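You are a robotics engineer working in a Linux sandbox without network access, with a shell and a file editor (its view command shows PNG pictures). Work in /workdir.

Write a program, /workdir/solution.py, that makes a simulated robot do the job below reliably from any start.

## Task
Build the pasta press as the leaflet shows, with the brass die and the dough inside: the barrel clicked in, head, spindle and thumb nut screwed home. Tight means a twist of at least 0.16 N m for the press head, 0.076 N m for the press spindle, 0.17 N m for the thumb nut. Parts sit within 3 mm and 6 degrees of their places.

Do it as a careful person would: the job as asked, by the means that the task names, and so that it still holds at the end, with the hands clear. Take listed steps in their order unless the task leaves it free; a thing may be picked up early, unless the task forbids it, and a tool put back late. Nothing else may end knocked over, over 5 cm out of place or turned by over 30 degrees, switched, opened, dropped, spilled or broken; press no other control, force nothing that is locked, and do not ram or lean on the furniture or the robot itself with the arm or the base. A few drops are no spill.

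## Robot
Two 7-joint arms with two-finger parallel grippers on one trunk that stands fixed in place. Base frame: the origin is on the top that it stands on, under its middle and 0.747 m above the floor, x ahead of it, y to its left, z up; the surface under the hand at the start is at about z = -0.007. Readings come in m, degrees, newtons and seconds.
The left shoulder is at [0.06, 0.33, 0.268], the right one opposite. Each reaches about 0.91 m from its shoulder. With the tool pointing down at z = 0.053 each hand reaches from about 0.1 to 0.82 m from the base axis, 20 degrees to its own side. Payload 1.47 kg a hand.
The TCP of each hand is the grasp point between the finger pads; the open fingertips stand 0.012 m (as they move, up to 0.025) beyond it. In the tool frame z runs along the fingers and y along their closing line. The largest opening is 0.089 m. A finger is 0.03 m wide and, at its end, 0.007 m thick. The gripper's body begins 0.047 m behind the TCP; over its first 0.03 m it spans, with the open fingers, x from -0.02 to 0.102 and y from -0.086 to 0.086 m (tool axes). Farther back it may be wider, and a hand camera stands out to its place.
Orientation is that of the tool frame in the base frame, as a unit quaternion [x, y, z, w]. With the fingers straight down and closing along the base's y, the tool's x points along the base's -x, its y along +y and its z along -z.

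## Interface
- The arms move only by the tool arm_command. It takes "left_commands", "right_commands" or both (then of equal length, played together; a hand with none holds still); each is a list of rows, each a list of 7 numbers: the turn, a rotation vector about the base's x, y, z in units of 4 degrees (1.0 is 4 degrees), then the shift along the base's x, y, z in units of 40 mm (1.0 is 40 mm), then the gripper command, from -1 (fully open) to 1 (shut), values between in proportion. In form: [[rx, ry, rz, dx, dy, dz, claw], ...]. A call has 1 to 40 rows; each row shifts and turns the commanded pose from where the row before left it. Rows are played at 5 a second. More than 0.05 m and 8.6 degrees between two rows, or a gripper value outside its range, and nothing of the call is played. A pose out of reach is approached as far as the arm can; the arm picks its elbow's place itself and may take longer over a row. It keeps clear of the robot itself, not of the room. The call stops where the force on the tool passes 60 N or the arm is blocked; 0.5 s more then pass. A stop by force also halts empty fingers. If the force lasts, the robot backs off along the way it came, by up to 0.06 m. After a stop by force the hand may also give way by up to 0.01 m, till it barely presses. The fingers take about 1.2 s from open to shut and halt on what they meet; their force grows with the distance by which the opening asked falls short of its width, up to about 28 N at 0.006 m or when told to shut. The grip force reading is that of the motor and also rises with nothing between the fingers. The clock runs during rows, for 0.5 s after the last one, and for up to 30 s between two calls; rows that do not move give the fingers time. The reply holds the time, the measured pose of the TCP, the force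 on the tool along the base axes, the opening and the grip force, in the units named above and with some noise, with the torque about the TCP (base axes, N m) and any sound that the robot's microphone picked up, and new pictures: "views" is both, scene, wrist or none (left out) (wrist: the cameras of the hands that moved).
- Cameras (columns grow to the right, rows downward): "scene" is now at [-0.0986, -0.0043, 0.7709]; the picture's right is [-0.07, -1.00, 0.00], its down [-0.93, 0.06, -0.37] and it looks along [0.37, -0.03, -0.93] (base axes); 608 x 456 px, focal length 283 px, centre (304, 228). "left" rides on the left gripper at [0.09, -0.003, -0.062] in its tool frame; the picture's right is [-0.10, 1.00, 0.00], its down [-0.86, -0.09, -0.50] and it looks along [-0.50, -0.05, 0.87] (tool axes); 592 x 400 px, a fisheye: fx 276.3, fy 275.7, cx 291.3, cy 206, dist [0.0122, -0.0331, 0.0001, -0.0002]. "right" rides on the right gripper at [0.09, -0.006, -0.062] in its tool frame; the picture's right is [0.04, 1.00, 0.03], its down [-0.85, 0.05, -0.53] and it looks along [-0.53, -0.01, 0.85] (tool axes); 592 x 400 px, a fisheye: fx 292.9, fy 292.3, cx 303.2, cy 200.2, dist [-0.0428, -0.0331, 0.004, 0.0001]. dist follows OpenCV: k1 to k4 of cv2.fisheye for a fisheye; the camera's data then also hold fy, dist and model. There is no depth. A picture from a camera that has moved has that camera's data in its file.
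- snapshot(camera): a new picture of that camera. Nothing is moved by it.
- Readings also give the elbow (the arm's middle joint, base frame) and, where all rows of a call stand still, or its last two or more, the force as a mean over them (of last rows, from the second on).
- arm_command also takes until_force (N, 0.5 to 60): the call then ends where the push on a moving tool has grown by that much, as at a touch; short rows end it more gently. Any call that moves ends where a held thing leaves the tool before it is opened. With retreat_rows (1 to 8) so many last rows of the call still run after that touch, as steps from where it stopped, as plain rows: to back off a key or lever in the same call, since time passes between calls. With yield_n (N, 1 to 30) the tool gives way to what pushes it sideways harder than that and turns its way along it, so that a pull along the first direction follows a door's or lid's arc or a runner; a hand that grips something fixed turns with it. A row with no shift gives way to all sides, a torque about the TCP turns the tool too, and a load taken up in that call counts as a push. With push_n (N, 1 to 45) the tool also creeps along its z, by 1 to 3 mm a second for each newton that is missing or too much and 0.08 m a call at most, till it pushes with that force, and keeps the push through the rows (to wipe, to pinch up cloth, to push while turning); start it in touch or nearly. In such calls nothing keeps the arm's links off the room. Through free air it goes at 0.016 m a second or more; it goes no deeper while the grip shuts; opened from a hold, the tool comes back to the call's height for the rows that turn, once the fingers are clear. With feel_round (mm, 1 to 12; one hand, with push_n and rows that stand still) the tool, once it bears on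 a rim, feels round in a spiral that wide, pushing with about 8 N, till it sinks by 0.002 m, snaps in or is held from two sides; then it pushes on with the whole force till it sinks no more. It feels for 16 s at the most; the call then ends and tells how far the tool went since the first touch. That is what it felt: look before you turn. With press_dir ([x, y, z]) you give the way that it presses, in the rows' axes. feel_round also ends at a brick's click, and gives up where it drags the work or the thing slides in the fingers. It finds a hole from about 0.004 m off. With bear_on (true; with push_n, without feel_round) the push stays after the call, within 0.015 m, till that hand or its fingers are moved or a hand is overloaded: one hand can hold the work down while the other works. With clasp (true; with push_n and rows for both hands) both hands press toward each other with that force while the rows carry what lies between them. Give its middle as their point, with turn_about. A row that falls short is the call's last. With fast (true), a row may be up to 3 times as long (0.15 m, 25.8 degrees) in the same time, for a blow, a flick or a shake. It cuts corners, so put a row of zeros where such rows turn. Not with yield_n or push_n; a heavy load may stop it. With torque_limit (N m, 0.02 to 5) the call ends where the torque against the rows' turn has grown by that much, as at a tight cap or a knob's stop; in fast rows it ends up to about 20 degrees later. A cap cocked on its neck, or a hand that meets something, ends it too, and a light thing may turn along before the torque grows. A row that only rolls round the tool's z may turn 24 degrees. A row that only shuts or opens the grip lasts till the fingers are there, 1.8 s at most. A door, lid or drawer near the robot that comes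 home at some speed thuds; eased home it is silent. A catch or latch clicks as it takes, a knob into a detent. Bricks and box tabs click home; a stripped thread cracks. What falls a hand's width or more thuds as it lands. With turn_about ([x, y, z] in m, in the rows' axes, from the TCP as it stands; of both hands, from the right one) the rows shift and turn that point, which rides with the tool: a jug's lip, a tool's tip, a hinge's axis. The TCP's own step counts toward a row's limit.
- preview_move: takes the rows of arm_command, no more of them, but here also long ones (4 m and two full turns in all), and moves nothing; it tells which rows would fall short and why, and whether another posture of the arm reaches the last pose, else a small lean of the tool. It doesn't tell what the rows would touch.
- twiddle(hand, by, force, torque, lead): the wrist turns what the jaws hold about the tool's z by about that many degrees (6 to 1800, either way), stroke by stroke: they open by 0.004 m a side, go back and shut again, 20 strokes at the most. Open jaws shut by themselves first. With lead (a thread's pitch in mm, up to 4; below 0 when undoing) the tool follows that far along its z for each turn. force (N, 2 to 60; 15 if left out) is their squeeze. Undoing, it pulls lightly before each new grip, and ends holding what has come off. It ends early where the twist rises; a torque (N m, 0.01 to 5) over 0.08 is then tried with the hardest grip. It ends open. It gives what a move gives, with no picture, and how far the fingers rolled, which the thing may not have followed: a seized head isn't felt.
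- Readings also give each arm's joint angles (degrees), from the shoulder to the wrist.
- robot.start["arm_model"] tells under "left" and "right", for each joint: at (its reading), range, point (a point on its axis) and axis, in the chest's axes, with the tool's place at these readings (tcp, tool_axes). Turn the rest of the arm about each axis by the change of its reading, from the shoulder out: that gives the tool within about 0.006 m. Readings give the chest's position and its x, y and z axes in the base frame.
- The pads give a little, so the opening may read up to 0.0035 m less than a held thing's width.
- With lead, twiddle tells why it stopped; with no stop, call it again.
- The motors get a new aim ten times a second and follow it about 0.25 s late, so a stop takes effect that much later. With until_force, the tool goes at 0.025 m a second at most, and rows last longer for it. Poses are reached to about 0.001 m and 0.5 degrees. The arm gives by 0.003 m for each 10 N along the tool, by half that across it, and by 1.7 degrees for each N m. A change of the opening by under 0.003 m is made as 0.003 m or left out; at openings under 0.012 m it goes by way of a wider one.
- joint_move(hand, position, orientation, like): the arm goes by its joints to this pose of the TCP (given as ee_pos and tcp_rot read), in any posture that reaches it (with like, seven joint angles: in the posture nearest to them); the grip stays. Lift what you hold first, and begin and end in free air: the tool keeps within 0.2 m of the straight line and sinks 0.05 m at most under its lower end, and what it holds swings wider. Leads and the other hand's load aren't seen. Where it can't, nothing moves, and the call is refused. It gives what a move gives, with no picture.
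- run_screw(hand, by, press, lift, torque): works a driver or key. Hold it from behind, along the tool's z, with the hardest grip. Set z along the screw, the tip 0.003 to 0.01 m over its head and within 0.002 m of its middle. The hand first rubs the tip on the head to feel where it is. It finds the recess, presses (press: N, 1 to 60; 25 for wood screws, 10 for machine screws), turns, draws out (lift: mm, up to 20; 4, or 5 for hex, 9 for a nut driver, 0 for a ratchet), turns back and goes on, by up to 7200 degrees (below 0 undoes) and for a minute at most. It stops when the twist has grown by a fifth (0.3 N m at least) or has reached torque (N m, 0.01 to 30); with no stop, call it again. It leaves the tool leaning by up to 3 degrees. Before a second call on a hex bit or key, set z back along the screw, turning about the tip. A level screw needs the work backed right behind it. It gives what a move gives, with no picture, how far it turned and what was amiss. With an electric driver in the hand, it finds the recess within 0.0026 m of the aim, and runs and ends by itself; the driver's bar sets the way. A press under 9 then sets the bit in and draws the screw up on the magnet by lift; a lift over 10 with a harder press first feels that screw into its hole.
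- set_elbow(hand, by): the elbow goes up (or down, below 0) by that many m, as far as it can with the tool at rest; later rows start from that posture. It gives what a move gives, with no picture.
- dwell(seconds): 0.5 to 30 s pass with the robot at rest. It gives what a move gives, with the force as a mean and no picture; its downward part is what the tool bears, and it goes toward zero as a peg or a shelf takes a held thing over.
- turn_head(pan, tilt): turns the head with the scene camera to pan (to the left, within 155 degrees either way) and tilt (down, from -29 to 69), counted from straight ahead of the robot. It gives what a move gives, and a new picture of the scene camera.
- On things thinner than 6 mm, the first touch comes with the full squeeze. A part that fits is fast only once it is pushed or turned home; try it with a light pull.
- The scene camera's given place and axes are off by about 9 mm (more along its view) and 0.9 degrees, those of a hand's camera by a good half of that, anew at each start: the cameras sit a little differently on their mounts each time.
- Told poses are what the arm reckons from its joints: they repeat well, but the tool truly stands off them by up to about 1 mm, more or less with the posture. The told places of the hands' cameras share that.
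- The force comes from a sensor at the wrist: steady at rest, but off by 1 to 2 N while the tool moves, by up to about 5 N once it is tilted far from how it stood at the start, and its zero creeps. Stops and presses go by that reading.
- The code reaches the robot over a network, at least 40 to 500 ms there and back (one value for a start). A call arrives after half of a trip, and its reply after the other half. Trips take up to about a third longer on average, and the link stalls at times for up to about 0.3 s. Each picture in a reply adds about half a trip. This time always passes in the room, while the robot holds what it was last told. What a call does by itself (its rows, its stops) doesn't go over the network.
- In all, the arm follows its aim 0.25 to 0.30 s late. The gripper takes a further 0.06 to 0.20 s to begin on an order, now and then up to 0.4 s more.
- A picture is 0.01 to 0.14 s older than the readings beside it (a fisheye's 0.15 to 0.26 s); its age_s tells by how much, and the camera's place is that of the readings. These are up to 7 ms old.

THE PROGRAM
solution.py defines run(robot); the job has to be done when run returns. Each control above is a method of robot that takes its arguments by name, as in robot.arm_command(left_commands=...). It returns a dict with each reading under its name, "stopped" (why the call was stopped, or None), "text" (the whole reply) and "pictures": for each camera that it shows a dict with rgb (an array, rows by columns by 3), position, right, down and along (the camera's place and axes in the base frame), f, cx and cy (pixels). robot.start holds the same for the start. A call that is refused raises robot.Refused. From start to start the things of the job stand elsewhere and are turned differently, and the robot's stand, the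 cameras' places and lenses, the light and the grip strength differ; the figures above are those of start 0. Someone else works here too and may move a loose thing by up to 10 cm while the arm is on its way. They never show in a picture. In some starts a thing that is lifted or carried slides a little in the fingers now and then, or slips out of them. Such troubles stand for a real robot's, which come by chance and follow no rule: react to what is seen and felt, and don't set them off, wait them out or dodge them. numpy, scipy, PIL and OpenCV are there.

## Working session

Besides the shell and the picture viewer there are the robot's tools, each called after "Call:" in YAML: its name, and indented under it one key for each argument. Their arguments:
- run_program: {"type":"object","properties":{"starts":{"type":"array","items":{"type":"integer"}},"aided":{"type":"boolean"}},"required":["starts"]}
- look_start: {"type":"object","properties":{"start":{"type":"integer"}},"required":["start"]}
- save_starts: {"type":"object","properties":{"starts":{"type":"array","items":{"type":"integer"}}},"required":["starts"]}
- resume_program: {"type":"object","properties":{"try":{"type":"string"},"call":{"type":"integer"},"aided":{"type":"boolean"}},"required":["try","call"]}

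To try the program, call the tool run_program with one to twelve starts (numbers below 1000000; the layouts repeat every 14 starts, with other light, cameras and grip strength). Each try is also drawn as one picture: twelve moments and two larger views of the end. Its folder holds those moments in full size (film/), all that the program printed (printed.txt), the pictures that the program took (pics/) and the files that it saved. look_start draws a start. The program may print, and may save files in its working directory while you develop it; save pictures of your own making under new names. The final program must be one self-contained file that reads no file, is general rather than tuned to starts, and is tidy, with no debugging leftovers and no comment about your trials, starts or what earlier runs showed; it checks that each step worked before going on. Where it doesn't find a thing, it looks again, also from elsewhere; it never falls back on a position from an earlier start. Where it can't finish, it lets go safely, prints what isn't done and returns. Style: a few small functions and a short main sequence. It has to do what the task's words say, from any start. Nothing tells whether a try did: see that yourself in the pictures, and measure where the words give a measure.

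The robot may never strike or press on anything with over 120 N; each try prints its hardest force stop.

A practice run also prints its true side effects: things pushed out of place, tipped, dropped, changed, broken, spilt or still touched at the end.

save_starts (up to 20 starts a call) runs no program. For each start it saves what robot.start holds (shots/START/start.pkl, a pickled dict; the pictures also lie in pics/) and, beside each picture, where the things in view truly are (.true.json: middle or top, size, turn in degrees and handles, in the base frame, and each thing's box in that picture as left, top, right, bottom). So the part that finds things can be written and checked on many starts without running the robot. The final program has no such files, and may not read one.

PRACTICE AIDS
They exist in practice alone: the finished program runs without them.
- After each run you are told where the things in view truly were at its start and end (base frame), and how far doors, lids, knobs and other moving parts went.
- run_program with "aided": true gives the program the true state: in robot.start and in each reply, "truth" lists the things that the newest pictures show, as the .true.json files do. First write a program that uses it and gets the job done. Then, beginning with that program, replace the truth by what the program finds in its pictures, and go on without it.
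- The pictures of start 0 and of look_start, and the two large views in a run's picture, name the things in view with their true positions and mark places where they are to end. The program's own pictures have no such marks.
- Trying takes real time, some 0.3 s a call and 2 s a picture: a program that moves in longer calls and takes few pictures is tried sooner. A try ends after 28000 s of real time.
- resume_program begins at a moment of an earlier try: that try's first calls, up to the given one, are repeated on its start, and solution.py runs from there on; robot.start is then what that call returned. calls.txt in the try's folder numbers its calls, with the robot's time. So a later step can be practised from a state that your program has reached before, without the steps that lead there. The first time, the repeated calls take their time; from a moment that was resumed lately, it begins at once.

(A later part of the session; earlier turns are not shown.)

```bash
cd /workdir && cat src/70_steps.py
```

```text
# ---------------------------------------------------------------- handling a part

def sight(bench, kind, pose, views):
    """The pose of a part on the bench, after one more close look at where it is thought to be."""
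    views.append(bench.arm.look())
    shape = [*kind.shape, *kind.base] if bench.in_base(kind, pose) else kind.shape
    turns = bool(kind.period) or abs(pose[2, 2]) < 0.5
    pose, _, _ = fit(shape, pose, views, (8, 8, 0.5, 0, 0, 5 * turns), 8 / len(views))
    if contour(shape, pose, HERE, views[-1])[0] < (0.17, 0.3, 0.15)[len(views) - 1]:
        raise Trouble('it is not where it was')
    return pose


def reach_for(bench, kind):
    """Puts the open fingers round a part, looking at it again and again on the way. Gives its pose in the hand."""
    place = bench.places.pop(kind)
    for arm in bench.arms:
        arm.grip(kind.width * arm.scale + PLAY)
    options = chain(bench.grasps(kind, place, True), bench.grasps(kind, place, False))
    arm, poised = bench.approach(options, bench.barred)
    part, views = arm.stand @ place, []
    beside = inv(part) @ poised
    bench.barred.append((arm, poised))
    arm.move(raised(poised, 140 - poised[2, 3]))
    part = sight(bench, kind, part, views)
    arm.lower(part @ beside)
    part = sight(bench, kind, part, views)
    arm.move(part @ beside)
    arm.creep(backed(part @ beside, -POISE))
    bench.barred.pop()
    return inv(arm.pose) @ sight(bench, kind, part, views)


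def fetch(bench, kind):
    """Picks a part up. The fingers centre it and square it as they shut."""
    held, arm = reach_for(bench, kind), bench.arm
    arm.take(kind)
    held = frame(turn=np.degrees(held[1, 2]) * np.cross((0, 1, 0), held[:3, 2]) / arm.scale ** 2) @ held
    if kind is CRANK and fit_to_enter(kind, held):
        held = stance(heading=-wrapped(bearing(held[:, 1]) - 90, 180)) @ held
    arm.load, arm.held = kind, frame((0, -held[1, 3], 0)) @ held
    arm.move(raised(arm.pose, 35) if kind.base else raised(backed(arm.pose, 30), 5), 8)


def regard(arm, kind):
    """Looks whether the part has slid or swung between the fingers, and notes how it is held now."""
    view = arm.look()
    if arm.empty:
        arm.load = None
        raise Slipped('it slipped out of the fingers')
    hand = arm.pose @ np.diag([1, arm.width / (kind.width * arm.scale) if kind is DOUGH else 1, 1, 1])
    shifts, found = lattice(10.5, 1)[:, [0, 2, 1]], []
    for pitch in range(-30, 31, 3):
        held = stance((0, 0, 10), lean=pitch) @ raised(arm.held, -10)
        scores = contour(kind.shape, hand @ held, shifts @ hand[:3, :3].T, view)
        scores -= 0.004 * abs(pitch) + 0.012 * norm(shifts, axis=1)
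        found.append((scores.max(), frame(shifts[scores.argmax()]) @ held))
    score, held = max(found, key=lambda entry: entry[0])
    if score > contour(kind.shape, hand @ arm.held, shifts @ hand[:3, :3].T / 10, view).max() + 0.07:
        arm.held = inv(hand) @ fit(kind.shape, hand @ held, [view], (1, 1, 1, 3, 3, 3 * bool(kind.period)), 1.5)[0]


def holds_fast(arm):
    """Tries a part with a light pull."""
    arm.feel(raised(arm.pose, 1.5), 1, 12)
    return arm.feel(raised(arm.pose, 8), 1, 5) < -3


def caught(arm, gap):
    """Whether the held part, at rest so far above its seat, has entered. The spindle is turned into its thread."""
    if arm.load is SPINDLE and gap < 12:
        for _ in range(3):
            arm.feel(about(arm.stand, -16) @ arm.pose, 1, 10)
    return gap < 3 and arm.load is not SPINDLE or gap < 12 and holds_fast(arm)


def enter(bench, kind):
    """Lowers the held part into the press, feeling for the opening if it meets a rim, and lets go."""
    arm = bench.arm
    clear = arm.scale * (kind.heights[0] - kind.heights[1]) + 20
    for twist in (0, 4, -4, 8, -8):
        regard(arm, kind)
        if not fit_to_enter(kind, arm.held):
            raise Trouble('it has to be set down and taken anew')
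        _, goal = bench.approach(bench.entries(arm, kind, arm.held))
        seat = about(arm.stand, twist) @ goal @ arm.held
        arm.move(raised(goal, clear))
        regard(arm, kind)
        goal = seat @ inv(arm.held)
        arm.move(raised(goal, clear - 8), 5)
        if caught(arm, arm.feel(goal, 2, 3)):
            return arm.let_go()
        arm.rest(push_n=5, feel_round=4, press_dir=DOWN)
        if caught(arm, arm.feel(raised(arm.pose, -arm.above(goal)), 2, 3)):
            return arm.let_go()
        arm.feel(raised(arm.pose, clear), 5, 15)
        if arm.reply['stopped']:
            return arm.let_go()
    raise Trouble('it did not go in')


def free_hand(bench):
    """Sets down what the hand still holds where it can be taken anew, and opens the hand."""
    arm, kind = bench.arm, bench.arm.load
    if kind:
        _, goal = bench.approach(bench.berths(arm, kind))
        arm.lower(raised(goal, 10))
        arm.feel(raised(goal, -8), 1, 3)
        arm.let_go()
        bench.inspect(kind, inv(arm.stand) @ goal @ arm.held)
    else:
        arm.let_go()


def withdraw(arm):
    """Lowers anything that is still held till it rests, and takes the hand clear of the work."""
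    with suppress(Trouble, Slipped):
        if arm.load:
            arm.feel(raised(arm.pose, -arm.above(arm.stand)), 5, 3)
            arm.let_go()
        arm.move(raised(arm.aloft(arm.pose), 70))


# ---------------------------------------------------------------- fastening a part

def click(bench, kind):
    """Presses the barrel down by its lugs till it clicks; if no click is heard, tries whether it holds."""
    lugs, heading = carry(bench.arm.stand, (0, 0, 132)), bearing(bench.arm.stand[:, 0])
    arm, goal = bench.approach((bench.arm, stance(lugs, heading, lean)) for lean in (0, 16, -16))
    arm.grip(kind.width * arm.scale + PLAY)
    for again in (False, True, True):
        arm.lower(goal)
        arm.take(kind)
        fast = again and holds_fast(arm) or any(arm.press(force) for force in (15, 25, 35, 45, 57))
        arm.let_go()
        if fast:
            return bench.peer()
    raise Trouble('it did not click in')


def drop_in(bench, kind, depth=0):
    """Pushes a part so far under the barrel's rim, if it has not fallen by itself, and looks that it is in there."""
    gap = bench.probe(0, RIM - depth, 0)
    goal = raised(bench.arm.pose, -gap)
    if gap > 2 and not any(bench.arm.feel(goal, 1, 40) < 2 for _ in range(4)):
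        raise Trouble('it sticks in the mouth of the barrel')
    if bench.peer() < 0.05:
        raise Trouble('it is not seen in the barrel')


def screw(bench, kind, torque, lead):
    """Turns a part till it is tight and feels that it is home; if it binds too high, undoes it and tries again."""
    arm, proud, tight = bench.arm, kind.heights[1] - kind.heights[2], False
    turns = (-60, -40, -20, 0) if arm.span(arm.stand) < 250 else (0, 30, -30)
    lead = min(4, lead * arm.scale)
    for _ in range(3):
        _, goal = bench.hover(0, kind.heights[2] + proud + kind.holds[0][1], turns)
        arm.grip(kind.width * arm.scale + PLAY)
        arm.lower(goal)
        arm.take(kind)
        arm.grip(arm.width + PLAY)
        if tight:
            arm.call('twiddle', hand=arm.side, by=-400, lead=-lead)
        for _ in range(12):
            arm.call('twiddle', hand=arm.side, by=1800, torque=torque, lead=lead)
            if 'stopped:' in arm.reply['text']:
                break
        tight = 'rose to the torque' in arm.reply['text']
        arm.let_go()
        proud = bench.probe(0, kind.heights[2] + top_of(kind), 4) / arm.scale
        if tight and abs(proud) < 2.5:
            return
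    raise Trouble('it did not screw home')


def behold(bench, kind, places, height):
    """Looks at the top of the press from a height, and notes which of these places a part has there."""
    arm = bench.arm
    arm.grip(WIDEST)
    views = bench.tour(arm, [(0, 0, height, heading, 0) for heading in (-60, 0, 60)])
    score, pose = ranked(kind, kind.shape, [arm.stand @ place for place in places], lattice(2, 0.5), views)[0]
    if score < 0.2:
        raise Trouble('it is not seen in its place')
    bench.built[kind] = inv(arm.stand) @ fit(kind.shape, pose, views, (1, 1, 1, 0, 0, 10), 1)[0]


def screw_spindle(bench, kind):
    screw(bench, kind, torque=0.14, lead=6)
    behold(bench, kind, [stance((0, 0, kind.heights[2]), turn) for turn in range(0, 90, 2)], 245)


def lay_on(bench, kind):
    """Makes sure that the crank is on the square; it sags till the nut is tight."""
    hubs = [stance((0, 0, kind.heights[2]), bearing(bench.built[SPINDLE][:, 0]) + quarter + play, sag)
            for quarter, play, sag in product(range(0, 360, 90), range(-10, 11, 2), range(0, 11, 2))]
    behold(bench, kind, [hub @ frame((THROW, 0, 0)) for hub in hubs], CRUISE)


# ---------------------------------------------------------------- the job

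STEPS = [(BARREL, click), (DIE, drop_in), (DOUGH, drop_in), (PISTON, partial(drop_in, depth=10)),
         (HEAD, partial(screw, torque=0.3, lead=2)), (SPINDLE, screw_spindle),
         (CRANK, lay_on), (NUT, partial(screw, torque=0.3, lead=1.1))]


def install(bench, kind, fasten):
    """Fits one part, and begins again if it is moved, slips or does not go in.

    A part that is nowhere on the bench may be in the press already; fastening it will show.
    """
    tries = 9
    while tries > 0:
        try:
            if bench.find(kind):
                fetch(bench, kind)
                enter(bench, kind)
            else:
                tries -= 3
            fasten(bench, kind)
            bench.built.setdefault(kind, stance((0, 0, kind.heights[2]), 90))
            return
        except (Trouble, Slipped) as trouble:
            print(f'{kind.name}: {trouble}')
            tries -= 1
        for _ in range(3):
            with suppress(Trouble, Slipped):
                free_hand(bench)
                break
        if bench.arm.load:
            break
    raise Trouble(f'the {kind.name} could not be fitted')


def run(robot):
    bench, to_do = None, list(STEPS)
    try:
        bench = Bench(robot)
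        while to_do:
            install(bench, *to_do[0])
            to_do.pop(0)
        print('The pasta press is built.')
    except Trouble as trouble:
        print(f'Stopped, as {trouble}. Not fitted:', ', '.join(kind.name for kind, _ in to_do))
    if bench:
        withdraw(bench.arm)
```

```bash
cd /workdir && cat src/10_geometry.py src/20_models.py
```

```text
"""Builds the pasta press: barrel, brass die, dough, piston, head, spindle, crank, thumb nut.

Lengths are in millimetres and angles in degrees; a pose is a 4 x 4 matrix in the base frame.
"""
from contextlib import suppress
from dataclasses import dataclass
from functools import partial
from heapq import heappop, heappush
from itertools import chain, combinations, product

import cv2
import numpy as np
from numpy.linalg import inv, norm
from scipy.spatial.transform import Rotation


class Trouble(Exception):
    """A step did not go as intended."""


class Slipped(Exception):
    """The hand has lost its part."""


# ---------------------------------------------------------------- geometry

def frame(shift=(0, 0, 0), turn=(0, 0, 0)):
    """The pose with this origin and this rotation vector."""
    pose = np.eye(4)
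    pose[:3, :3] = cv2.Rodrigues(np.radians(np.array(turn, float)))[0]
    pose[:3, 3] = shift
    return pose


def stance(place=(0, 0, 0), heading=0, lean=0):
    """The pose whose x points to a heading and whose z leans that way."""
    return frame(place, (0, 0, heading)) @ frame(turn=(0, lean, 0))


def raised(pose, by):
    return frame((0, 0, by)) @ pose


def backed(pose, by):
    """A pose drawn back along its own z."""
    return pose @ frame((0, 0, by))


def about(pose, turn):
    """The motion that turns things about a pose's z."""
    return pose @ stance(heading=turn) @ inv(pose)


def carry(pose, points):
    return np.asarray(points) @ pose[:3, :3].T + pose[:3, 3]


def turn_of(pose):
    return np.degrees(cv2.Rodrigues(pose[:3, :3])[0].ravel())


def bearing(vector):
    return np.degrees(np.arctan2(vector[1], vector[0]))


def lean_of(pose):
    """By how much a pose's z leans toward x."""
    return bearing(pose[2::-2, 2])


def alike(pose, other, shift, turn):
    between = inv(pose) @ other
    return norm(between[:3, 3]) < shift and norm(turn_of(between)) < turn


def wrapped(angle, period=360):
    return (angle + period / 2) % period - period / 2


def lattice(reach, step):
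    marks = np.arange(step / 2 - reach, reach, step)
    return np.array(list(product(marks, marks, [0])))


def slopes_of(function, numbers):
    here = function(numbers)
    return 1000 * np.transpose([function(numbers + nudge) - here for nudge in np.eye(len(numbers)) / 1000])


def line(start, end):
    """Points along an edge, and the edge's direction at each."""
    along = np.subtract(end, start, dtype=float)
    count = int(np.clip(norm(along) / 3, 3, 12))
    points = start + np.outer((np.arange(count) + 1) / (count + 1), along)
    return np.c_[points, np.tile(along / norm(along), (count, 1))]


@dataclass
class Tube:
    """An upright cylinder, hollow if it has a bore."""
    radius: float
    foot: float
    top: float
    bore: float = 0
    x: float = 0
    y: float = 0
    fillet: float = 0

    def distance(self, p):
        r = np.hypot(p[..., 0] - self.x, p[..., 1] - self.y)
        ends = np.maximum(p[..., 2] - self.top, self.foot - p[..., 2])
        solid = corner(r - self.radius + self.fillet, ends + self.fillet) - self.fillet
        return np.maximum(solid, self.bore - r) if self.bore else solid

    def edges(self, eye):
        toward = complex(eye[0] - self.x, eye[1] - self.y)
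        for r, (z, up) in product(filter(None, (self.radius, self.bore)), ((self.foot, -1), (self.top, 1))):
            out = np.exp(1j * np.linspace(0, 2 * np.pi, 12 + int(r), endpoint=False))
            grazed = abs(eye[2] - z) + 1j * abs((toward / out).real - r)
            cut = (1 + 1j - grazed / abs(grazed)) * self.fillet * (r == self.radius)
            rim = complex(self.x, self.y) + out * (r - cut.real)
            yield np.stack([rim.real, rim.imag, z - up * cut.imag, -out.imag, out.real, 0 * out.real], 1)
        for side in (-1, 1) * bool(abs(toward) > self.radius):
            a = np.angle(toward) + side * np.arccos(self.radius / abs(toward))
            x, y = self.x + self.radius * np.cos(a), self.y + self.radius * np.sin(a)
            yield line((x, y, self.foot), (x, y, self.top))


@dataclass
class Box:
    """A block that lies along x, evenly about y = 0."""
    back: float
    front: float
    half: float
    foot: float
    top: float

    def distance(self, p):
        side = corner(np.maximum(p[..., 0] - self.front, self.back - p[..., 0]),
                      abs(p[..., 1]) - self.half)
        return corner(side, np.maximum(p[..., 2] - self.top, self.foot - p[..., 2]))

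    def edges(self, eye):
        ends = list(product((self.back, self.front), (-self.half, self.half), (self.foot, self.top)))
        for i, bit in product(range(8), (1, 2, 4)):
            if not i & bit:
                yield line(ends[i], ends[i | bit])


def corner(a, b):
    """Joins the signed distances to two faces that meet at a right angle."""
    return np.hypot(np.maximum(a, 0), np.maximum(b, 0)) + np.minimum(np.maximum(a, b), 0)


def distance(shape, points):
    return np.min([solid.distance(points) for solid in shape], axis=0)


def edges_of(shape, eye=(0, 0, 1000)):
    return np.vstack([edge for solid in shape for edge in solid.edges(eye)])


def points_of(shape, pose):
    return carry(pose, edges_of(shape)[:, :3])


def outline(shape, eye, cover=()):
    """The edge points of a shape that can be seen from the eye, with their directions."""
    edges = edges_of(shape, eye)
    rays = eye - edges[:, :3]
    rays /= norm(rays, axis=1, keepdims=True)
    steps = edges[:, None, :3] + rays[:, None] * np.geomspace(1, 130, 36)[:, None]
    seen = edges[distance([*shape, *cover], steps).min(1) > -0.05]
    return seen[:, :3], seen[:, 3:]


# ---------------------------------------------------------------- the press

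@dataclass(eq=False)
class Kind:
    """A thing at its nominal size, as it stands upright on the bench."""
    name: str
    shape: list
    base: tuple = ()          # what it stands in
    red: tuple = (-1, 1)      # the range of red against green on its top
    yellow: tuple = (-1, 1)   # the range of green against blue there
    mottle: tuple = (0, 9)    # the range of the unevenness of the brightness there
    period: int = 0           # the turn after which it looks the same; 0 if it is round
    tilts: tuple = (0, 90)    # how it may lie after a fall
    width: float = 0          # between the fingers
    holds: tuple = ()         # x and z of the places for the fingertips, the best first
    heights: tuple = ()       # its height in the press at first touch, when entered, and at home


RING = Tube(33.7, 100.1, 124.8, 22.85)
COLUMN = Tube(13, 10, 120, 0, 58)
BOLTS = [Tube(4.9, 14.9, 15.1, 0, 20 + x, y) for x, y in product((-51.85, 51.85), repeat=2)]
CASTING = [Box(-44, 84, 64, 0, 10), COLUMN, Box(30, 50, 9, 102, 120)]
LUGS = [Box(21, 30.4, 4.4, 35.5, 45.7), Box(-30.4, -21, 4.4, 35.5, 45.7)]
SQUARE = Box(-4.5, 4.5, 4.5, 79, 89.8)
HUB = [Box(-85.9, -64.1, 10.8, 0, 10.5), Box(-80.2, -69.8, 5.2, 10.5, 10.6)]
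RIM = 167     # the height of the barrel's mouth
THROW = 75    # from the crank's hub to its knob

STAND = Kind('stand', [RING, *BOLTS, *CASTING], red=(0.3, 1), period=360)
BARREL = Kind('barrel', [Tube(21.1, 70, 85, 18.5), Tube(21.5, 0, 72.4), Tube(14.5, -0.1, 4), *LUGS],
              period=180, tilts=(0, 90, 180), width=43, holds=[(0, 59)], heights=(125, 83, 82))
DIE = Kind('brass die', [Tube(17.6, 0, 16, fillet=1)], yellow=(0.22, 1),
           width=36, holds=[(0, 8.5)], heights=(RIM, 162, 86))
SPARE = Kind('steel die', DIE.shape, yellow=(-1, 0.06), mottle=(0.05, 9))
DOUGH = Kind('dough', [Tube(17, 0, 33.7, fillet=4)], yellow=(0.13, 0.35), mottle=(0, 0.04),
             width=34, holds=[(0, 16)], heights=(RIM, 157, 102))
PISTON = Kind('piston', [Tube(18, 0, 19.7, fillet=1)], yellow=(-1, 0.06), mottle=(0, 0.02),
              width=36, holds=[(0, 11)], heights=(RIM, 161, 138))
HEAD = Kind('head', [Tube(26.5, 0, 21, 7.4), Tube(13, 21, 28, 7.4)],
            tilts=(0, 90, 180), width=52, holds=[(0, 3), (0, 13)], heights=(RIM, 160, 153))
SPINDLE = Kind('spindle', [Tube(12.8, 64.6, 79, fillet=1), Tube(6.8, 6, 65, fillet=2), SQUARE, Tube(2.5, 89, 104)],
               base=[Box(-30, 30, 30, 0, 32)], period=90, tilts=(0, 84),
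               width=26, holds=[(0, 56)], heights=(183, 174, 151))
CRANK = Kind('crank', [Tube(12, 9.4, 43.8, fillet=5), Tube(8.5, 4, 12), Box(-64, 5, 8.2, 0, 4.5), *HUB],
             period=360, width=21, holds=[(-THROW, 3), (-63, 3), (-45, 2), (0, 22)], heights=(255, 231, 231.5))
NUT = Kind('thumb nut', [Tube(12.6, 4, 15, 3.1), Tube(5.8, 0, 4, 3.1)],
           tilts=(0, 90, 180), width=25, holds=[(0, 4)], heights=(255, 249, 243))
PARTS = [BARREL, DIE, DOUGH, PISTON, HEAD, SPINDLE, CRANK, NUT]


def top_of(kind):
    return max(solid.top for solid in kind.shape)
```

```bash
cd /workdir && cat src/30_vision.py src/40_search.py; cat dev/hook.py dev/tail.py dev/sm.sh dev/lg.sh
```

```text
# ---------------------------------------------------------------- seeing

HERE = np.zeros((1, 3))   # no shift


class View:
    """A picture, its lens, and the edges in it."""

    def __init__(self, picture, mount=np.eye(4)):
        self.lens = picture
        told = np.eye(4)
        told[:3, :3] = np.transpose([picture[axis] for axis in ('right', 'down', 'along')])
        self.pose = frame(1000 * np.array(picture['position']), turn_of(told)) @ mount
        self.rgb = cv2.GaussianBlur(np.float32(picture['rgb']), None, 0.9)
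        dy, dx = np.gradient(self.rgb, axis=(0, 1))
        energy = (dx * dx + dy * dy).sum(2)
        self.grain = np.sqrt(np.percentile(energy[self.rgb.max(2) > 25], 40)) + 0.3
        doubled = np.dstack([(dx * dx - dy * dy).sum(2), 2 * (dx * dy).sum(2)])
        self.grains = doubled / np.float32(energy + (2.5 * self.grain) ** 2)[..., None]

    def project(self, points):
        """Pixels (column + row * 1j) of points in the camera's own frame."""
        lens, side = self.lens, points[..., 0] + 1j * points[..., 1]
        angle = np.arctan2(abs(side), points[..., 2]).clip(0, 1.4)
        if 'dist' in lens:
            radius = angle * np.polyval([*lens['dist'][::-1], 1], angle ** 2)
        else:
            radius = np.tan(angle)
        side = side * radius / (abs(side) + 1e-9)
        return (lens['f'] * side.real + lens['cx'] - 0.5
                + 1j * (lens.get('fy', lens['f']) * side.imag + lens['cy'] - 0.5))

    def trace(self, local, shape, cover=()):
        """Visible edge points of a shape at a pose in the camera's frame, their pixels and normals."""
        points, along = outline(shape, inv(local)[:3, 3], cover)
        pixels = self.project(carry(local, points))
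        normals = 1j * (self.project(carry(local, points + along)) - pixels)
        return points, pixels, normals / (abs(normals) + 1e-9)


def sample(image, pixels):
    pixels = np.atleast_2d(pixels)
    return cv2.remap(image, np.float32(pixels.real), np.float32(pixels.imag), cv2.INTER_LINEAR)


def sized(scale):
    return np.diag([scale, scale, scale, 1])


def agreement(view, pixels, normals):
    """For each row of pixels: how well the picture's edges there lie across the normals."""
    grains = sample(view.grains, pixels).view(np.complex64)[..., 0]
    return (grains @ normals ** -2).real / len(normals)


def nearest_edges(view, pixels, normals, reach):
    """Where the picture has an edge near each pixel of an outline, and how far to trust it."""
    if reach > 4:
        shifts = lattice(reach, 1.5) @ (1, 1j, 0)
        pixels = pixels + shifts[agreement(view, pixels + shifts[:, None], normals).argmax()]
        reach = 3 + reach // 5
    steps = np.arange(-reach - 1, reach + 1.1, 0.5)
    colours = sample(view.rgb, pixels[:, None] + normals[:, None] * steps)
    slope = norm(colours[:, 2:] - colours[:, :-2], axis=2)
    before, here, after, steps = slope[:, :-2], slope[:, 1:-1], slope[:, 2:], steps[2:-2]
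    merit = ((here >= before) & (here > after)) * here ** 2 / (here ** 2 + (5 * view.grain) ** 2)
    best = np.arange(len(pixels)), (merit * np.exp(-(steps / reach) ** 2)).argmax(1)
    bend = np.minimum(before[best] - 2 * here[best] + after[best], -1e-6)
    offset = steps[best[1]] + (0.25 * (before[best] - after[best]) / bend).clip(-0.5, 0.5)
    return pixels + normals * offset, merit[best]


def fit(shape, pose, views, slack, reach=4, cover=()):
    """Draws a shape's outline onto the edges in the views.

    slack tells how far each number may change: the shape's shift and its turn about its origin,
    then perhaps its size and the shift and the turn of the camera on its mount.
    Gives the pose, the camera's correction and the share of the outline that lies on edges.
    """
    slack = np.r_[slack, np.zeros(13 - len(slack))]
    free = np.flatnonzero(slack)

    def unpack(numbers):
        x = np.zeros(13)
        x[free] = numbers * slack[free]
        moved = frame(pose[:3, 3] + x[:3], x[3:6]) @ frame(-pose[:3, 3]) @ pose
        return moved @ sized(1 + x[6]), frame(x[7:10], x[10:])

    def misses(numbers):
        placed, mount = unpack(numbers)
        return np.concatenate([
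            ((view.project(carry(inv(view.pose @ mount) @ placed, points)) - found) / normals).real
            for view, points, normals, found, _ in matches])

    numbers = np.zeros(len(free))
    for span in np.geomspace(reach, 1, 8):
        placed, mount = unpack(numbers)
        matches = []
        for view in views:
            local = inv(view.pose @ mount) @ placed
            points, pixels, normals = view.trace(local, shape, cover)
            width = max(2, round(span * view.lens['f'] / norm(local[:3, 3])))
            matches.append((view, points, normals, *nearest_edges(view, pixels, normals, width)))
        trust = np.concatenate([match[-1] for match in matches])
        miss, slopes = misses(numbers), slopes_of(misses, numbers)
        step = 0 * numbers
        for _ in range(5):
            weights = trust / (1 + (4 * (miss + slopes @ step) / width) ** 2)
            step = -np.linalg.solve(slopes.T * weights @ slopes + np.eye(len(free)),
                                    slopes.T @ (weights * miss) + numbers)
        numbers = numbers + step
    return *unpack(numbers), np.mean(np.sqrt(trust) / (1 + (2 * misses(numbers) / width) ** 4))


def outside(value, limits):
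    return abs(value - value.clip(*limits))


def contour(shape, pose, shifts, view):
    """How well a view shows the outline of a shape at each shift from the pose."""
    local = inv(view.pose) @ pose
    points, _, normals = view.trace(local, shape)
    moves = (shifts @ view.pose[:3, :3])[:, None]
    return agreement(view, view.project(np.float32(carry(local, points) + moves)), normals)


def likeness(kind, shape, pose, shifts, views):
    """How well the views show this shape, in the kind's colour, at each shift from the pose."""
    face = shape[0]
    spiral = np.exp(2.4j * np.arange(24)) * np.linspace(face.bore, face.radius, 40)[8:32]
    spots = np.c_[spiral.real, spiral.imag, np.full(24, face.top)]
    total, weight = np.zeros(len(shifts)), 1000 ** -2
    for view in views:
        local = inv(view.pose) @ pose
        moves = (shifts @ view.pose[:3, :3])[:, None]
        r, g, b = sample(view.rgb, view.project(carry(local, spots) + moves)).T + 10
        near = (r + g + b > 70).mean(0) / norm(local[:3, 3]) ** 2
        if near.any():
            off = (outside((r - g) / (r + g), kind.red) + outside((g - b) / (g + b), kind.yellow)
                   + 3 * abs(pose[2, 2]) * outside(g.std(0) / g.mean(0), kind.mottle))
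            total += near * contour(shape, pose, shifts, view) * np.exp(-(off / 0.1) ** 2).mean(0)
            weight += near
    return total / weight


def ranked(kind, shape, poses, shifts, views):
    """Each pose at its best shift, with its score; the best come first."""
    scores = [likeness(kind, shape, pose, shifts, views) for pose in poses]
    return best_first((score.max(), frame(shifts[score.argmax()]) @ pose) for score, pose in zip(scores, poses))


def best_first(entries):
    return sorted(entries, key=lambda entry: -entry[0])


def rests(kind, tilt):
    """The poses of a part that lies at a tilt, with its middle over the origin."""
    middle = top_of(kind) / 2
    pose = stance(lean=tilt) @ frame((0, 0, -middle))
    if tilt % 180:
        height = -points_of(kind.shape, pose @ stance(heading=90))[:, 2].min()
        return [stance((0, 0, height), heading) @ pose for heading in range(0, 360, 10)]
    return [raised(pose, middle)]


def search(kind, views, centre, reach, tilt=0):
    """The likeliest poses of a thing round a centre: first by its round core, then by all of it."""
    core = [solid for solid in kind.shape if isinstance(solid, Tube) and not solid.x]
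    tiles = [frame(shift) @ centre @ rest for shift, rest in product(lattice(reach, 60), rests(kind, tilt))]
    found = []
    for _, pose in ranked(kind, core, tiles, lattice(30, 3), views)[:4]:
        turns = [pose @ stance(heading=turn) for turn in range(0, kind.period or 1, 6)]
        found += ranked(kind, kind.shape if tilt else [*kind.shape, *kind.base], turns, lattice(7, 2), views)[:1]
    return best_first(found)


def identify(kind, views, centre):
    """How a part stands or lies near a centre, on the bench or on the stand's plate, and how well that fits."""
    found = []
    for tilt in kind.tilts:
        lying = bool(tilt % 180)
        levels = (0, -6) if kind.base and not tilt else (0, 10)
        turns = range(0, kind.period or 1, 18 if lying else 6)
        poses = [frame(shift + (0, 0, level)) @ centre @ rest @ stance(heading=turn)
                 for shift, level, rest, turn in product(lattice(16, 16), levels, rests(kind, tilt), turns)]
        for _, pose in ranked(kind, kind.shape, poses, lattice(8, 2), views)[:8]:
            pose, _, quality = fit(kind.shape, pose, views, (3, 3, 0.1, 5 * lying, 5 * lying, 5), 3)
            found.append(((2 * quality + likeness(kind, kind.shape, pose, HERE, views)[0]) / 3, pose))
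    return best_first(found)[0]


def changes(views, former, stand):
    """The places on the bench where the views differ most from those that were taken from there before."""
    grid, change = lattice(450, 5), np.zeros((180, 180))
    for pair in product(views, former):
        if alike(pair[0].pose, pair[1].pose, 10, 5):
            now, then = (sample(view.rgb, view.project(carry(inv(view.pose) @ raised(stand, 12), grid))) for view in pair)
            change = np.maximum(change, norm(np.log((now + 30) / (then + 30)), axis=2).reshape(change.shape))
    change = cv2.GaussianBlur(change.clip(0.15, 0.5), None, 2.5).ravel()
    for _ in range(50):
        place = grid[change.argmax()]
        change[norm(grid - place, axis=1) < 45] = 0
        yield stand @ frame(place)


import pickle, builtins, traceback, time as _time
np.set_printoptions(precision=1, suppress=True, linewidth=200)
LOG = []; TRUTH = {}; NCALL = [0]
def dbg(*a):
    with open('dbg.txt', 'a') as f: builtins.print(*a, file=f)
def fmt(p):
    z = p[:3, 2] / norm(p[:3, 2])
    return '(%.1f %.1f %.1f h%.1f t%.1f)' % (*p[:3, 3], bearing(p[:, 0]), np.degrees(np.arccos(np.clip(z[2], -1, 1))) * (1 if p[2, 0] <= 0 else -1))
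class Spy:
    def __init__(s, robot):
        s.r = robot; s.start = robot.start; s.Refused = robot.Refused; s.keep(dict(robot.start), 'start')
    def keep(s, r, tag):
        for t in r.get('truth', []): TRUTH[t['name']] = t
        if r.get('pictures'):
            r = dict(r); r['tag'] = tag; r['n'] = NCALL[0]; LOG.append(r)
    def __getattr__(s, name):
        def f(**kw):
            st = [x.name for x in traceback.extract_stack()[:-1]]
            tag = '/'.join([x for x in st[st.index('run') if 'run' in st else 0:] if x not in ('run', 'call', 'main', 'real_run', '<listcomp>', '<module>', 'g', 'f')][-3:])
            try: r = getattr(s.r, name)(**kw)
            except s.Refused as e:
                NCALL[0] += 1; dbg(NCALL[0], tag, 'REFUSED', e); raise
            NCALL[0] += 1
            h = kw.get('hand') or ('left' if 'left_commands' in kw else 'right' if 'right_commands' in kw else None)
            if name == 'preview_move':
                if not r['text'].startswith('every row'): dbg(NCALL[0], tag, 'PREVIEW', r['text'][:400].replace('\n', ' | '))
            elif h:
                extra = [l[:150] for l in r['text'].split('\n') if not l.startswith(('hardest', 'left_', 'right_', 'chest', 'head pan', 'time', h + ' joints allow', 'pictures'))]
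                P = frame(1000 * np.array(r[h + '_ee_pos']), Rotation.from_quat(r[h + '_tcp_rot']).as_rotvec(degrees=True)) @ TIPS
                dbg(NCALL[0], tag, h[0], 't%.0f' % r['time'], fmt(P), 'F', *r.get(h + '_mean force', r[h + '_ft_force']), 'w%.1f' % (1000 * r[h + '_gripper_width']), r[h + '_finger_force'],
                    'q', *['%d' % v for v in r[h + '_joint angles']], *(['like'] + ['%d' % v for v in kw['like']] if 'like' in kw and abs(np.array(kw['like']) - r[h + '_joint angles']).max() > 8 else []),
                    'L%d' % len(LOG) if r.get('pictures') else '', *extra)
            s.keep(r, tag)
            return r
        return f
def wrap_run(fn):
    def run(robot):
        t = _time.time()
        try: fn(Spy(robot))
        except Exception as e: dbg('CRASH', repr(e), *['%s:%d' % (x.name, x.lineno) for x in traceback.extract_tb(e.__traceback__) if x.name != 'g'])
        finally:
            dbg('real', round(_time.time() - t), 'cpu', round(_time.process_time()))
            pickle.dump(LOG, open('log.pkl', 'wb'))
    return run
TN={'barrel':'press barrel','dough':'pasta dough','piston':'press piston','head':'press head','spindle':'press spindle','crank':'press crank'}
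def tru(kind):
    t = {x['name']: x for x in LOG[-1].get('truth', [])}.get(TN.get(kind.name, kind.name))
    return t and 'TRUE %d %d z%d..%d yaw %d tilt %d' % (*np.round(np.array(t['centre'][:2]) * 1e3), *np.round(np.array(t['foot_top_z']) * 1e3), t['yaw'], t['tilt'])
def _wrap(name, after=None, before=None, owner=None):
    fn = getattr(owner, name) if owner else globals()[name]
    def g(*a, **k):
        if before: before(*a, **k)
        try: r = fn(*a, **k)
        except Trouble as e:
            if not getattr(e, 'told', 0): dbg('   TROUBLE in', name, e, 'call', NCALL[0], CUR and tru(CUR[-1])); e.told = 1
            raise
        if after: after(r, *a, **k)
        return r
    setattr(owner, name, g) if owner else globals().__setitem__(name, g)
CUR = []; OLD = [None]
def print(*a):
    builtins.print(*a); dbg('PRINT', *a, 'call', NCALL[0])
def _reg(r, arm, kind):
    LOG[-1].update(kind=kind.name, held=OLD[0]); d = arm.held @ inv(OLD[0])
    dbg('   held', kind.name, fmt(arm.pose @ arm.held), tru(kind), *(['SLID', (arm.held - OLD[0])[:3, 3], turn_of(d), 'call', NCALL[0]] if arm.held is not OLD[0] else []))
_wrap('install', before=lambda b, k, *a: (CUR.append(k), dbg('STEP', k.name, 'call', NCALL[0])), after=lambda r, b, k, *a: dbg('DONE', k.name, fmt(b.arm.stand @ b.built[k]), tru(k)))
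_wrap('look', owner=Arm, after=lambda r, arm: LOG[-1].update(hand=arm.pose, mount=arm.mount, stand=arm.stand, cur=CUR[-1].name if CUR else None))
_wrap('sight', before=lambda arm, k, p, v: OLD.__setitem__(0, p), after=lambda r, arm, k, p, v: (LOG[-1].update(guess=p, seen=r), dbg('   sight', k.name, fmt(r), tru(k), 'like %.2f' % contour(k.shape, r, np.zeros((1, 3)), v[-1])[0])))
_wrap('regard', before=lambda arm, k: OLD.__setitem__(0, arm.held), after=_reg)
_wrap('calibrate', owner=Bench, after=lambda r, b, arm: dbg('CAL', arm.side, fmt(arm.stand), 'S %.3f' % arm.scale))
_wrap('spot', owner=Bench, after=lambda r, b, v: dbg('SPOT', *['%s %d %d %.2f;' % (k.name, *(b.arm.stand @ b.places[k])[:2, 3], p) for k, p in r.items()]))
_wrap('probe', owner=Bench, after=lambda r, b, *a: dbg('PROBE', CUR and CUR[-1].name, '%.1f' % r))
_wrap('peer', owner=Bench, after=lambda r, b: dbg('PEER', CUR[-1].name, '%.2f' % b.yellow))
_wrap('holds_fast', after=lambda r, arm: dbg('PULL', CUR[-1].name, r))
_wrap('ranked', after=lambda r, k, *a: 'behold' in [x.name for x in traceback.extract_stack()] and dbg('BEHOLD', k.name, '%.2f' % r[0][0]))
_wrap('identify', after=lambda r, k, *a: dbg('IDENT', k.name, '%.2f' % r[0], fmt(r[1]), tru(k)))
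for _n in ('fetch', 'enter', 'free_hand'): _wrap(_n)
run = wrap_run(run)
# usage: sm.sh RUN  -> one block a start
for d in /workdir/runs/$1_*; do echo "== ${d##*_start} L$((${d##*_start}%14)) $(grep -c ^DONE $d/dbg.txt) done, $(tail -1 $d/dbg.txt) | probe $(grep ^PROBE $d/dbg.txt | grep -v '\[\]' | awk '{printf "%s ",$NF}')| peer $(grep ^PEER $d/dbg.txt | awk '{printf "%s ",$NF}')| $(grep ^BEHOLD $d/dbg.txt | awk '{printf "%s ",$NF}')| rubs $(grep -c 'enter/rest' $d/dbg.txt)"; grep -E "PRINT|CRASH|SLID|thud|crack|pop|leant|${2:-zzzz}" $d/dbg.txt | sed 's/ q [-0-9 ]*/ /' | cut -c1-${W:-170}; done
# usage: lg.sh RUN START FROM TO
awk -v a=$3 -v b=$4 '$1 ~ /^[0-9]+$/ {n=$1} n>=a && n<=b' /workdir/runs/$1_start$2/dbg.txt | sed -E "${Q:-s/ q [-0-9 ]*/ /}; s/stopped in row ([0-9]+) \([a-z]+ hand\): /STOP\1 /; s/the force on the tool changed by as much as was asked.*/force/; s/; the commanded pose.*//; s/the (left|right) tool went since the first touch:/went/; s/^([0-9]+) [a-z_]+\/([a-z_]+\/)/\1 \2/" | grep -vE "${X:-look/rest}" | cut -c1-${W:-200}
```

```bash
cd /workdir && cat dev/p2.py; ls runs | tail -30 | tr '\n' ' '; cat runs/036_start115/printed.txt | cut -c1-200 | head -70
```

```text
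def run(robot):
    T = {t['name']: t for t in robot.start['truth']}['pasta dough']
    c = 1e3 * np.array(T['centre']); foot, top = 1e3 * np.array(T['foot_top_z']); D = top - foot
    arm = Arm(robot, 'left' if c[1] > 0 else 'right', stance((199, -26, -8)))
    f = open('out.txt', 'w'); print('D', D, T.get('size'), file=f)
    goal = stance((*c[:2], foot + 16)); goal = stance(goal[:3, 3], arm.outward(goal))
    arm.grip(D + 14); arm.travel(goal); arm.lower(goal)
    def go(ws, dz=0):
        t = arm.reply['time']
        arm.reply = robot.arm_command(**{arm.side + '_commands': [[0, 0, 0, 0, 0, dz * (-1) ** i / 40, 1 - 2 * w / WIDEST] for i, w in enumerate(ws)]})
        return '%.1f,%.1f,%.1fs%s' % (D - arm.width, arm.reading('finger_force'), arm.reply['time'] - t, 'L' * ('left the tool' in arm.reply['text']))
    def trial(name, fn, n):
        out = []
        for _ in range(n):
            w, r = fn(); out.append(r + '>' + go([w] * 3).rsplit(',', 1)[0]); go([D + 14] * 2)
        print(name, *out, file=f); f.flush()
    for sq in (4.8, 6, 7.2):
        trial(f'moving {sq}', lambda: (D - sq, go([D - sq] * 6, 0.3)), 6)
    for sq in (4.8, 6):
        trial(f'ramp {sq}', lambda: (D - sq, go([D - sq + x for x in (12, 12, 8, 8, 4, 4, 0, 0, 0, 0)], 0.3)), 6)
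    for sq in (3, 4.8, 6, 7.2):
        trial(f'direct {sq}', lambda: (D - sq, go([D - sq] * 3)), 6)
    for sq in (8, 9, 10, 11, 12):
        trial(f'moving {sq}', lambda: (D - sq, go([D - sq] * 6, 0.3)), 1)
        trial(f'  check', lambda: (D - 6, go([D - 6] * 6, 0.3)), 1)
    arm.rise()
032_start150 033_start100 033_start102 033_start104 033_start105 033_start107 033_start111 033_start112 033_start115 033_start120 033_start127 033_start145 033_start150 034_start100 035_start100 035_start104 035_start109 035_start112 035_start113 035_start115 035_start120 035_start125 035_start126 035_start127 035_start145 035_start150 036_start100 036_start112 036_start115 036_start120 
```

```bash
cd /workdir && grep -n "STEP dough" -A28 runs/033_start115/dbg.txt | sed -E 's/ q [-0-9 ]*/ /' | cut -c1-220
```

```text
270:STEP dough call 285
271-286 fetch/grip/rest r t607 (339.8 -330.0 320.0 h-0.1 t-0.0) F 0.24 -0.65 0.32 w49.6 0.1 
272-287 fetch/grip/rest l t609 (186.8 -18.7 320.2 h-70.0 t0.2) F -0.19 0.21 -0.64 w48.4 0.1 
273-288 convey/travel/swing l t614 (347.4 179.8 319.9 h-53.0 t0.3) F -0.2 0.3 -0.6 w48.4 0.0 
274-290 install/fetch/move l t617 (347.1 181.7 130.1 h-52.4 t-0.3) F -0.03 0.25 -0.86 w48.4 0.0 
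275-291 sight/look/rest l t618 (347.2 181.6 130.4 h-52.4 t-0.3) F -0.17 0.24 -0.34 w48.4 0.0 L48
276-   sight dough (347.0 178.9 -1.0 h-2.7 t0.0) TRUE 348 178 z0..34 yaw -124 tilt 0 like 0.90
277-292 fetch/lower/move l t620 (347.5 179.7 130.1 h-52.9 t-0.3) F -0.09 0.21 -0.46 w48.4 0.1 
278-293 fetch/lower/feel l t625 (347.1 180.0 38.1 h-53.0 t0.3) F 0.03 0.12 -0.45 w48.4 0.2 
279-294 sight/look/rest l t627 (347.2 179.9 38.3 h-53.0 t0.3) F -0.07 0.11 -0.38 w48.4 0.0 L49
280-   sight dough (347.0 179.1 -0.8 h-2.7 t0.0) TRUE 348 178 z0..34 yaw -124 tilt 0 like 0.82
281-295 fetch/lower/move l t628 (347.2 178.7 38.2 h-52.5 t-0.3) F 0.02 0.12 -0.45 w48.4 0.0 
282-296 fetch/lower/feel l t630 (346.6 179.6 15.7 h-53.0 t0.3) F -0.05 0.13 -0.34 w48.4 0.0 
283-297 sight/look/rest l t632 (346.7 179.6 15.8 h-53.0 t0.3) F -0.08 0.22 -0.34 w48.4 0.1 L50
284-   sight dough (347.1 179.0 -0.5 h-2.7 t0.0) TRUE 348 178 z0..34 yaw -124 tilt 0 like 0.66
285-298 take/grip/rest l t634 (346.8 179.6 16.0 h-53.0 t0.3) F -0.07 0.21 -0.05 w29.2 5.5 stopped in row 3 (left hand): the held thing left the tool; the commanded pose is now the measured one
286-PRINT dough: it slipped out of the fingers call 298
287-299 let_go/grip/rest l t636 (346.7 179.6 16.0 h-53.0 t0.3) F -0.07 0.23 -0.28 w43.6 0.0 
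288-300 free_hand/let_go/move l t638 (346.7 179.5 61.3 h-53.0 t0.3) F -0.04 0.19 -0.55 w43.6 0.0 
289-301 survey/grip/rest l t640 (346.7 179.6 61.1 h-53.0 t0.3) F -0.01 0.25 -0.7 w88.8 0.1 
290-302 travel/rise/move l t643 (346.3 179.9 320.3 h-53.0 t0.3) F -0.15 0.34 -0.21 w88.8 0.1 
291-303 convey/travel/swing l t646 (186.7 -18.5 320.0 h140.0 t0.3) F 0.0 0.1 -0.6 w88.8 0.0 
292-305 survey/tour/move l t648 (186.6 -18.5 319.9 h140.1 t0.4) F 0.09 0.16 -0.44 w88.8 0.0 
293-306 tour/look/rest l t649 (186.6 -18.6 319.9 h140.1 t0.4) F 0.14 0.16 -0.47 w88.8 0.0 L51
294-307 convey/travel/swing l t651 (186.9 -18.5 320.2 h-159.9 t-0.1) F 0.3 0.1 -0.9 w88.8 0.0 
295-309 survey/tour/move l t652 (186.8 -18.5 319.7 h-160.0 t-0.1) F -0.05 0.21 -0.6 w88.8 0.0 
296-310 tour/look/rest l t654 (186.8 -18.5 319.7 h-160.0 t-0.1) F -0.04 0.24 -0.57 w88.8 0.1 L52
297-311 convey/travel/swing l t656 (186.9 -18.4 320.4 h-100.1 t0.2) F 0.3 0.1 -0.6 w88.8 0.1 
298-313 survey/tour/move l t658 (186.9 -18.4 319.5 h-100.2 t0.1) F 0.05 0.13 -0.49 w88.8 0.0 
```

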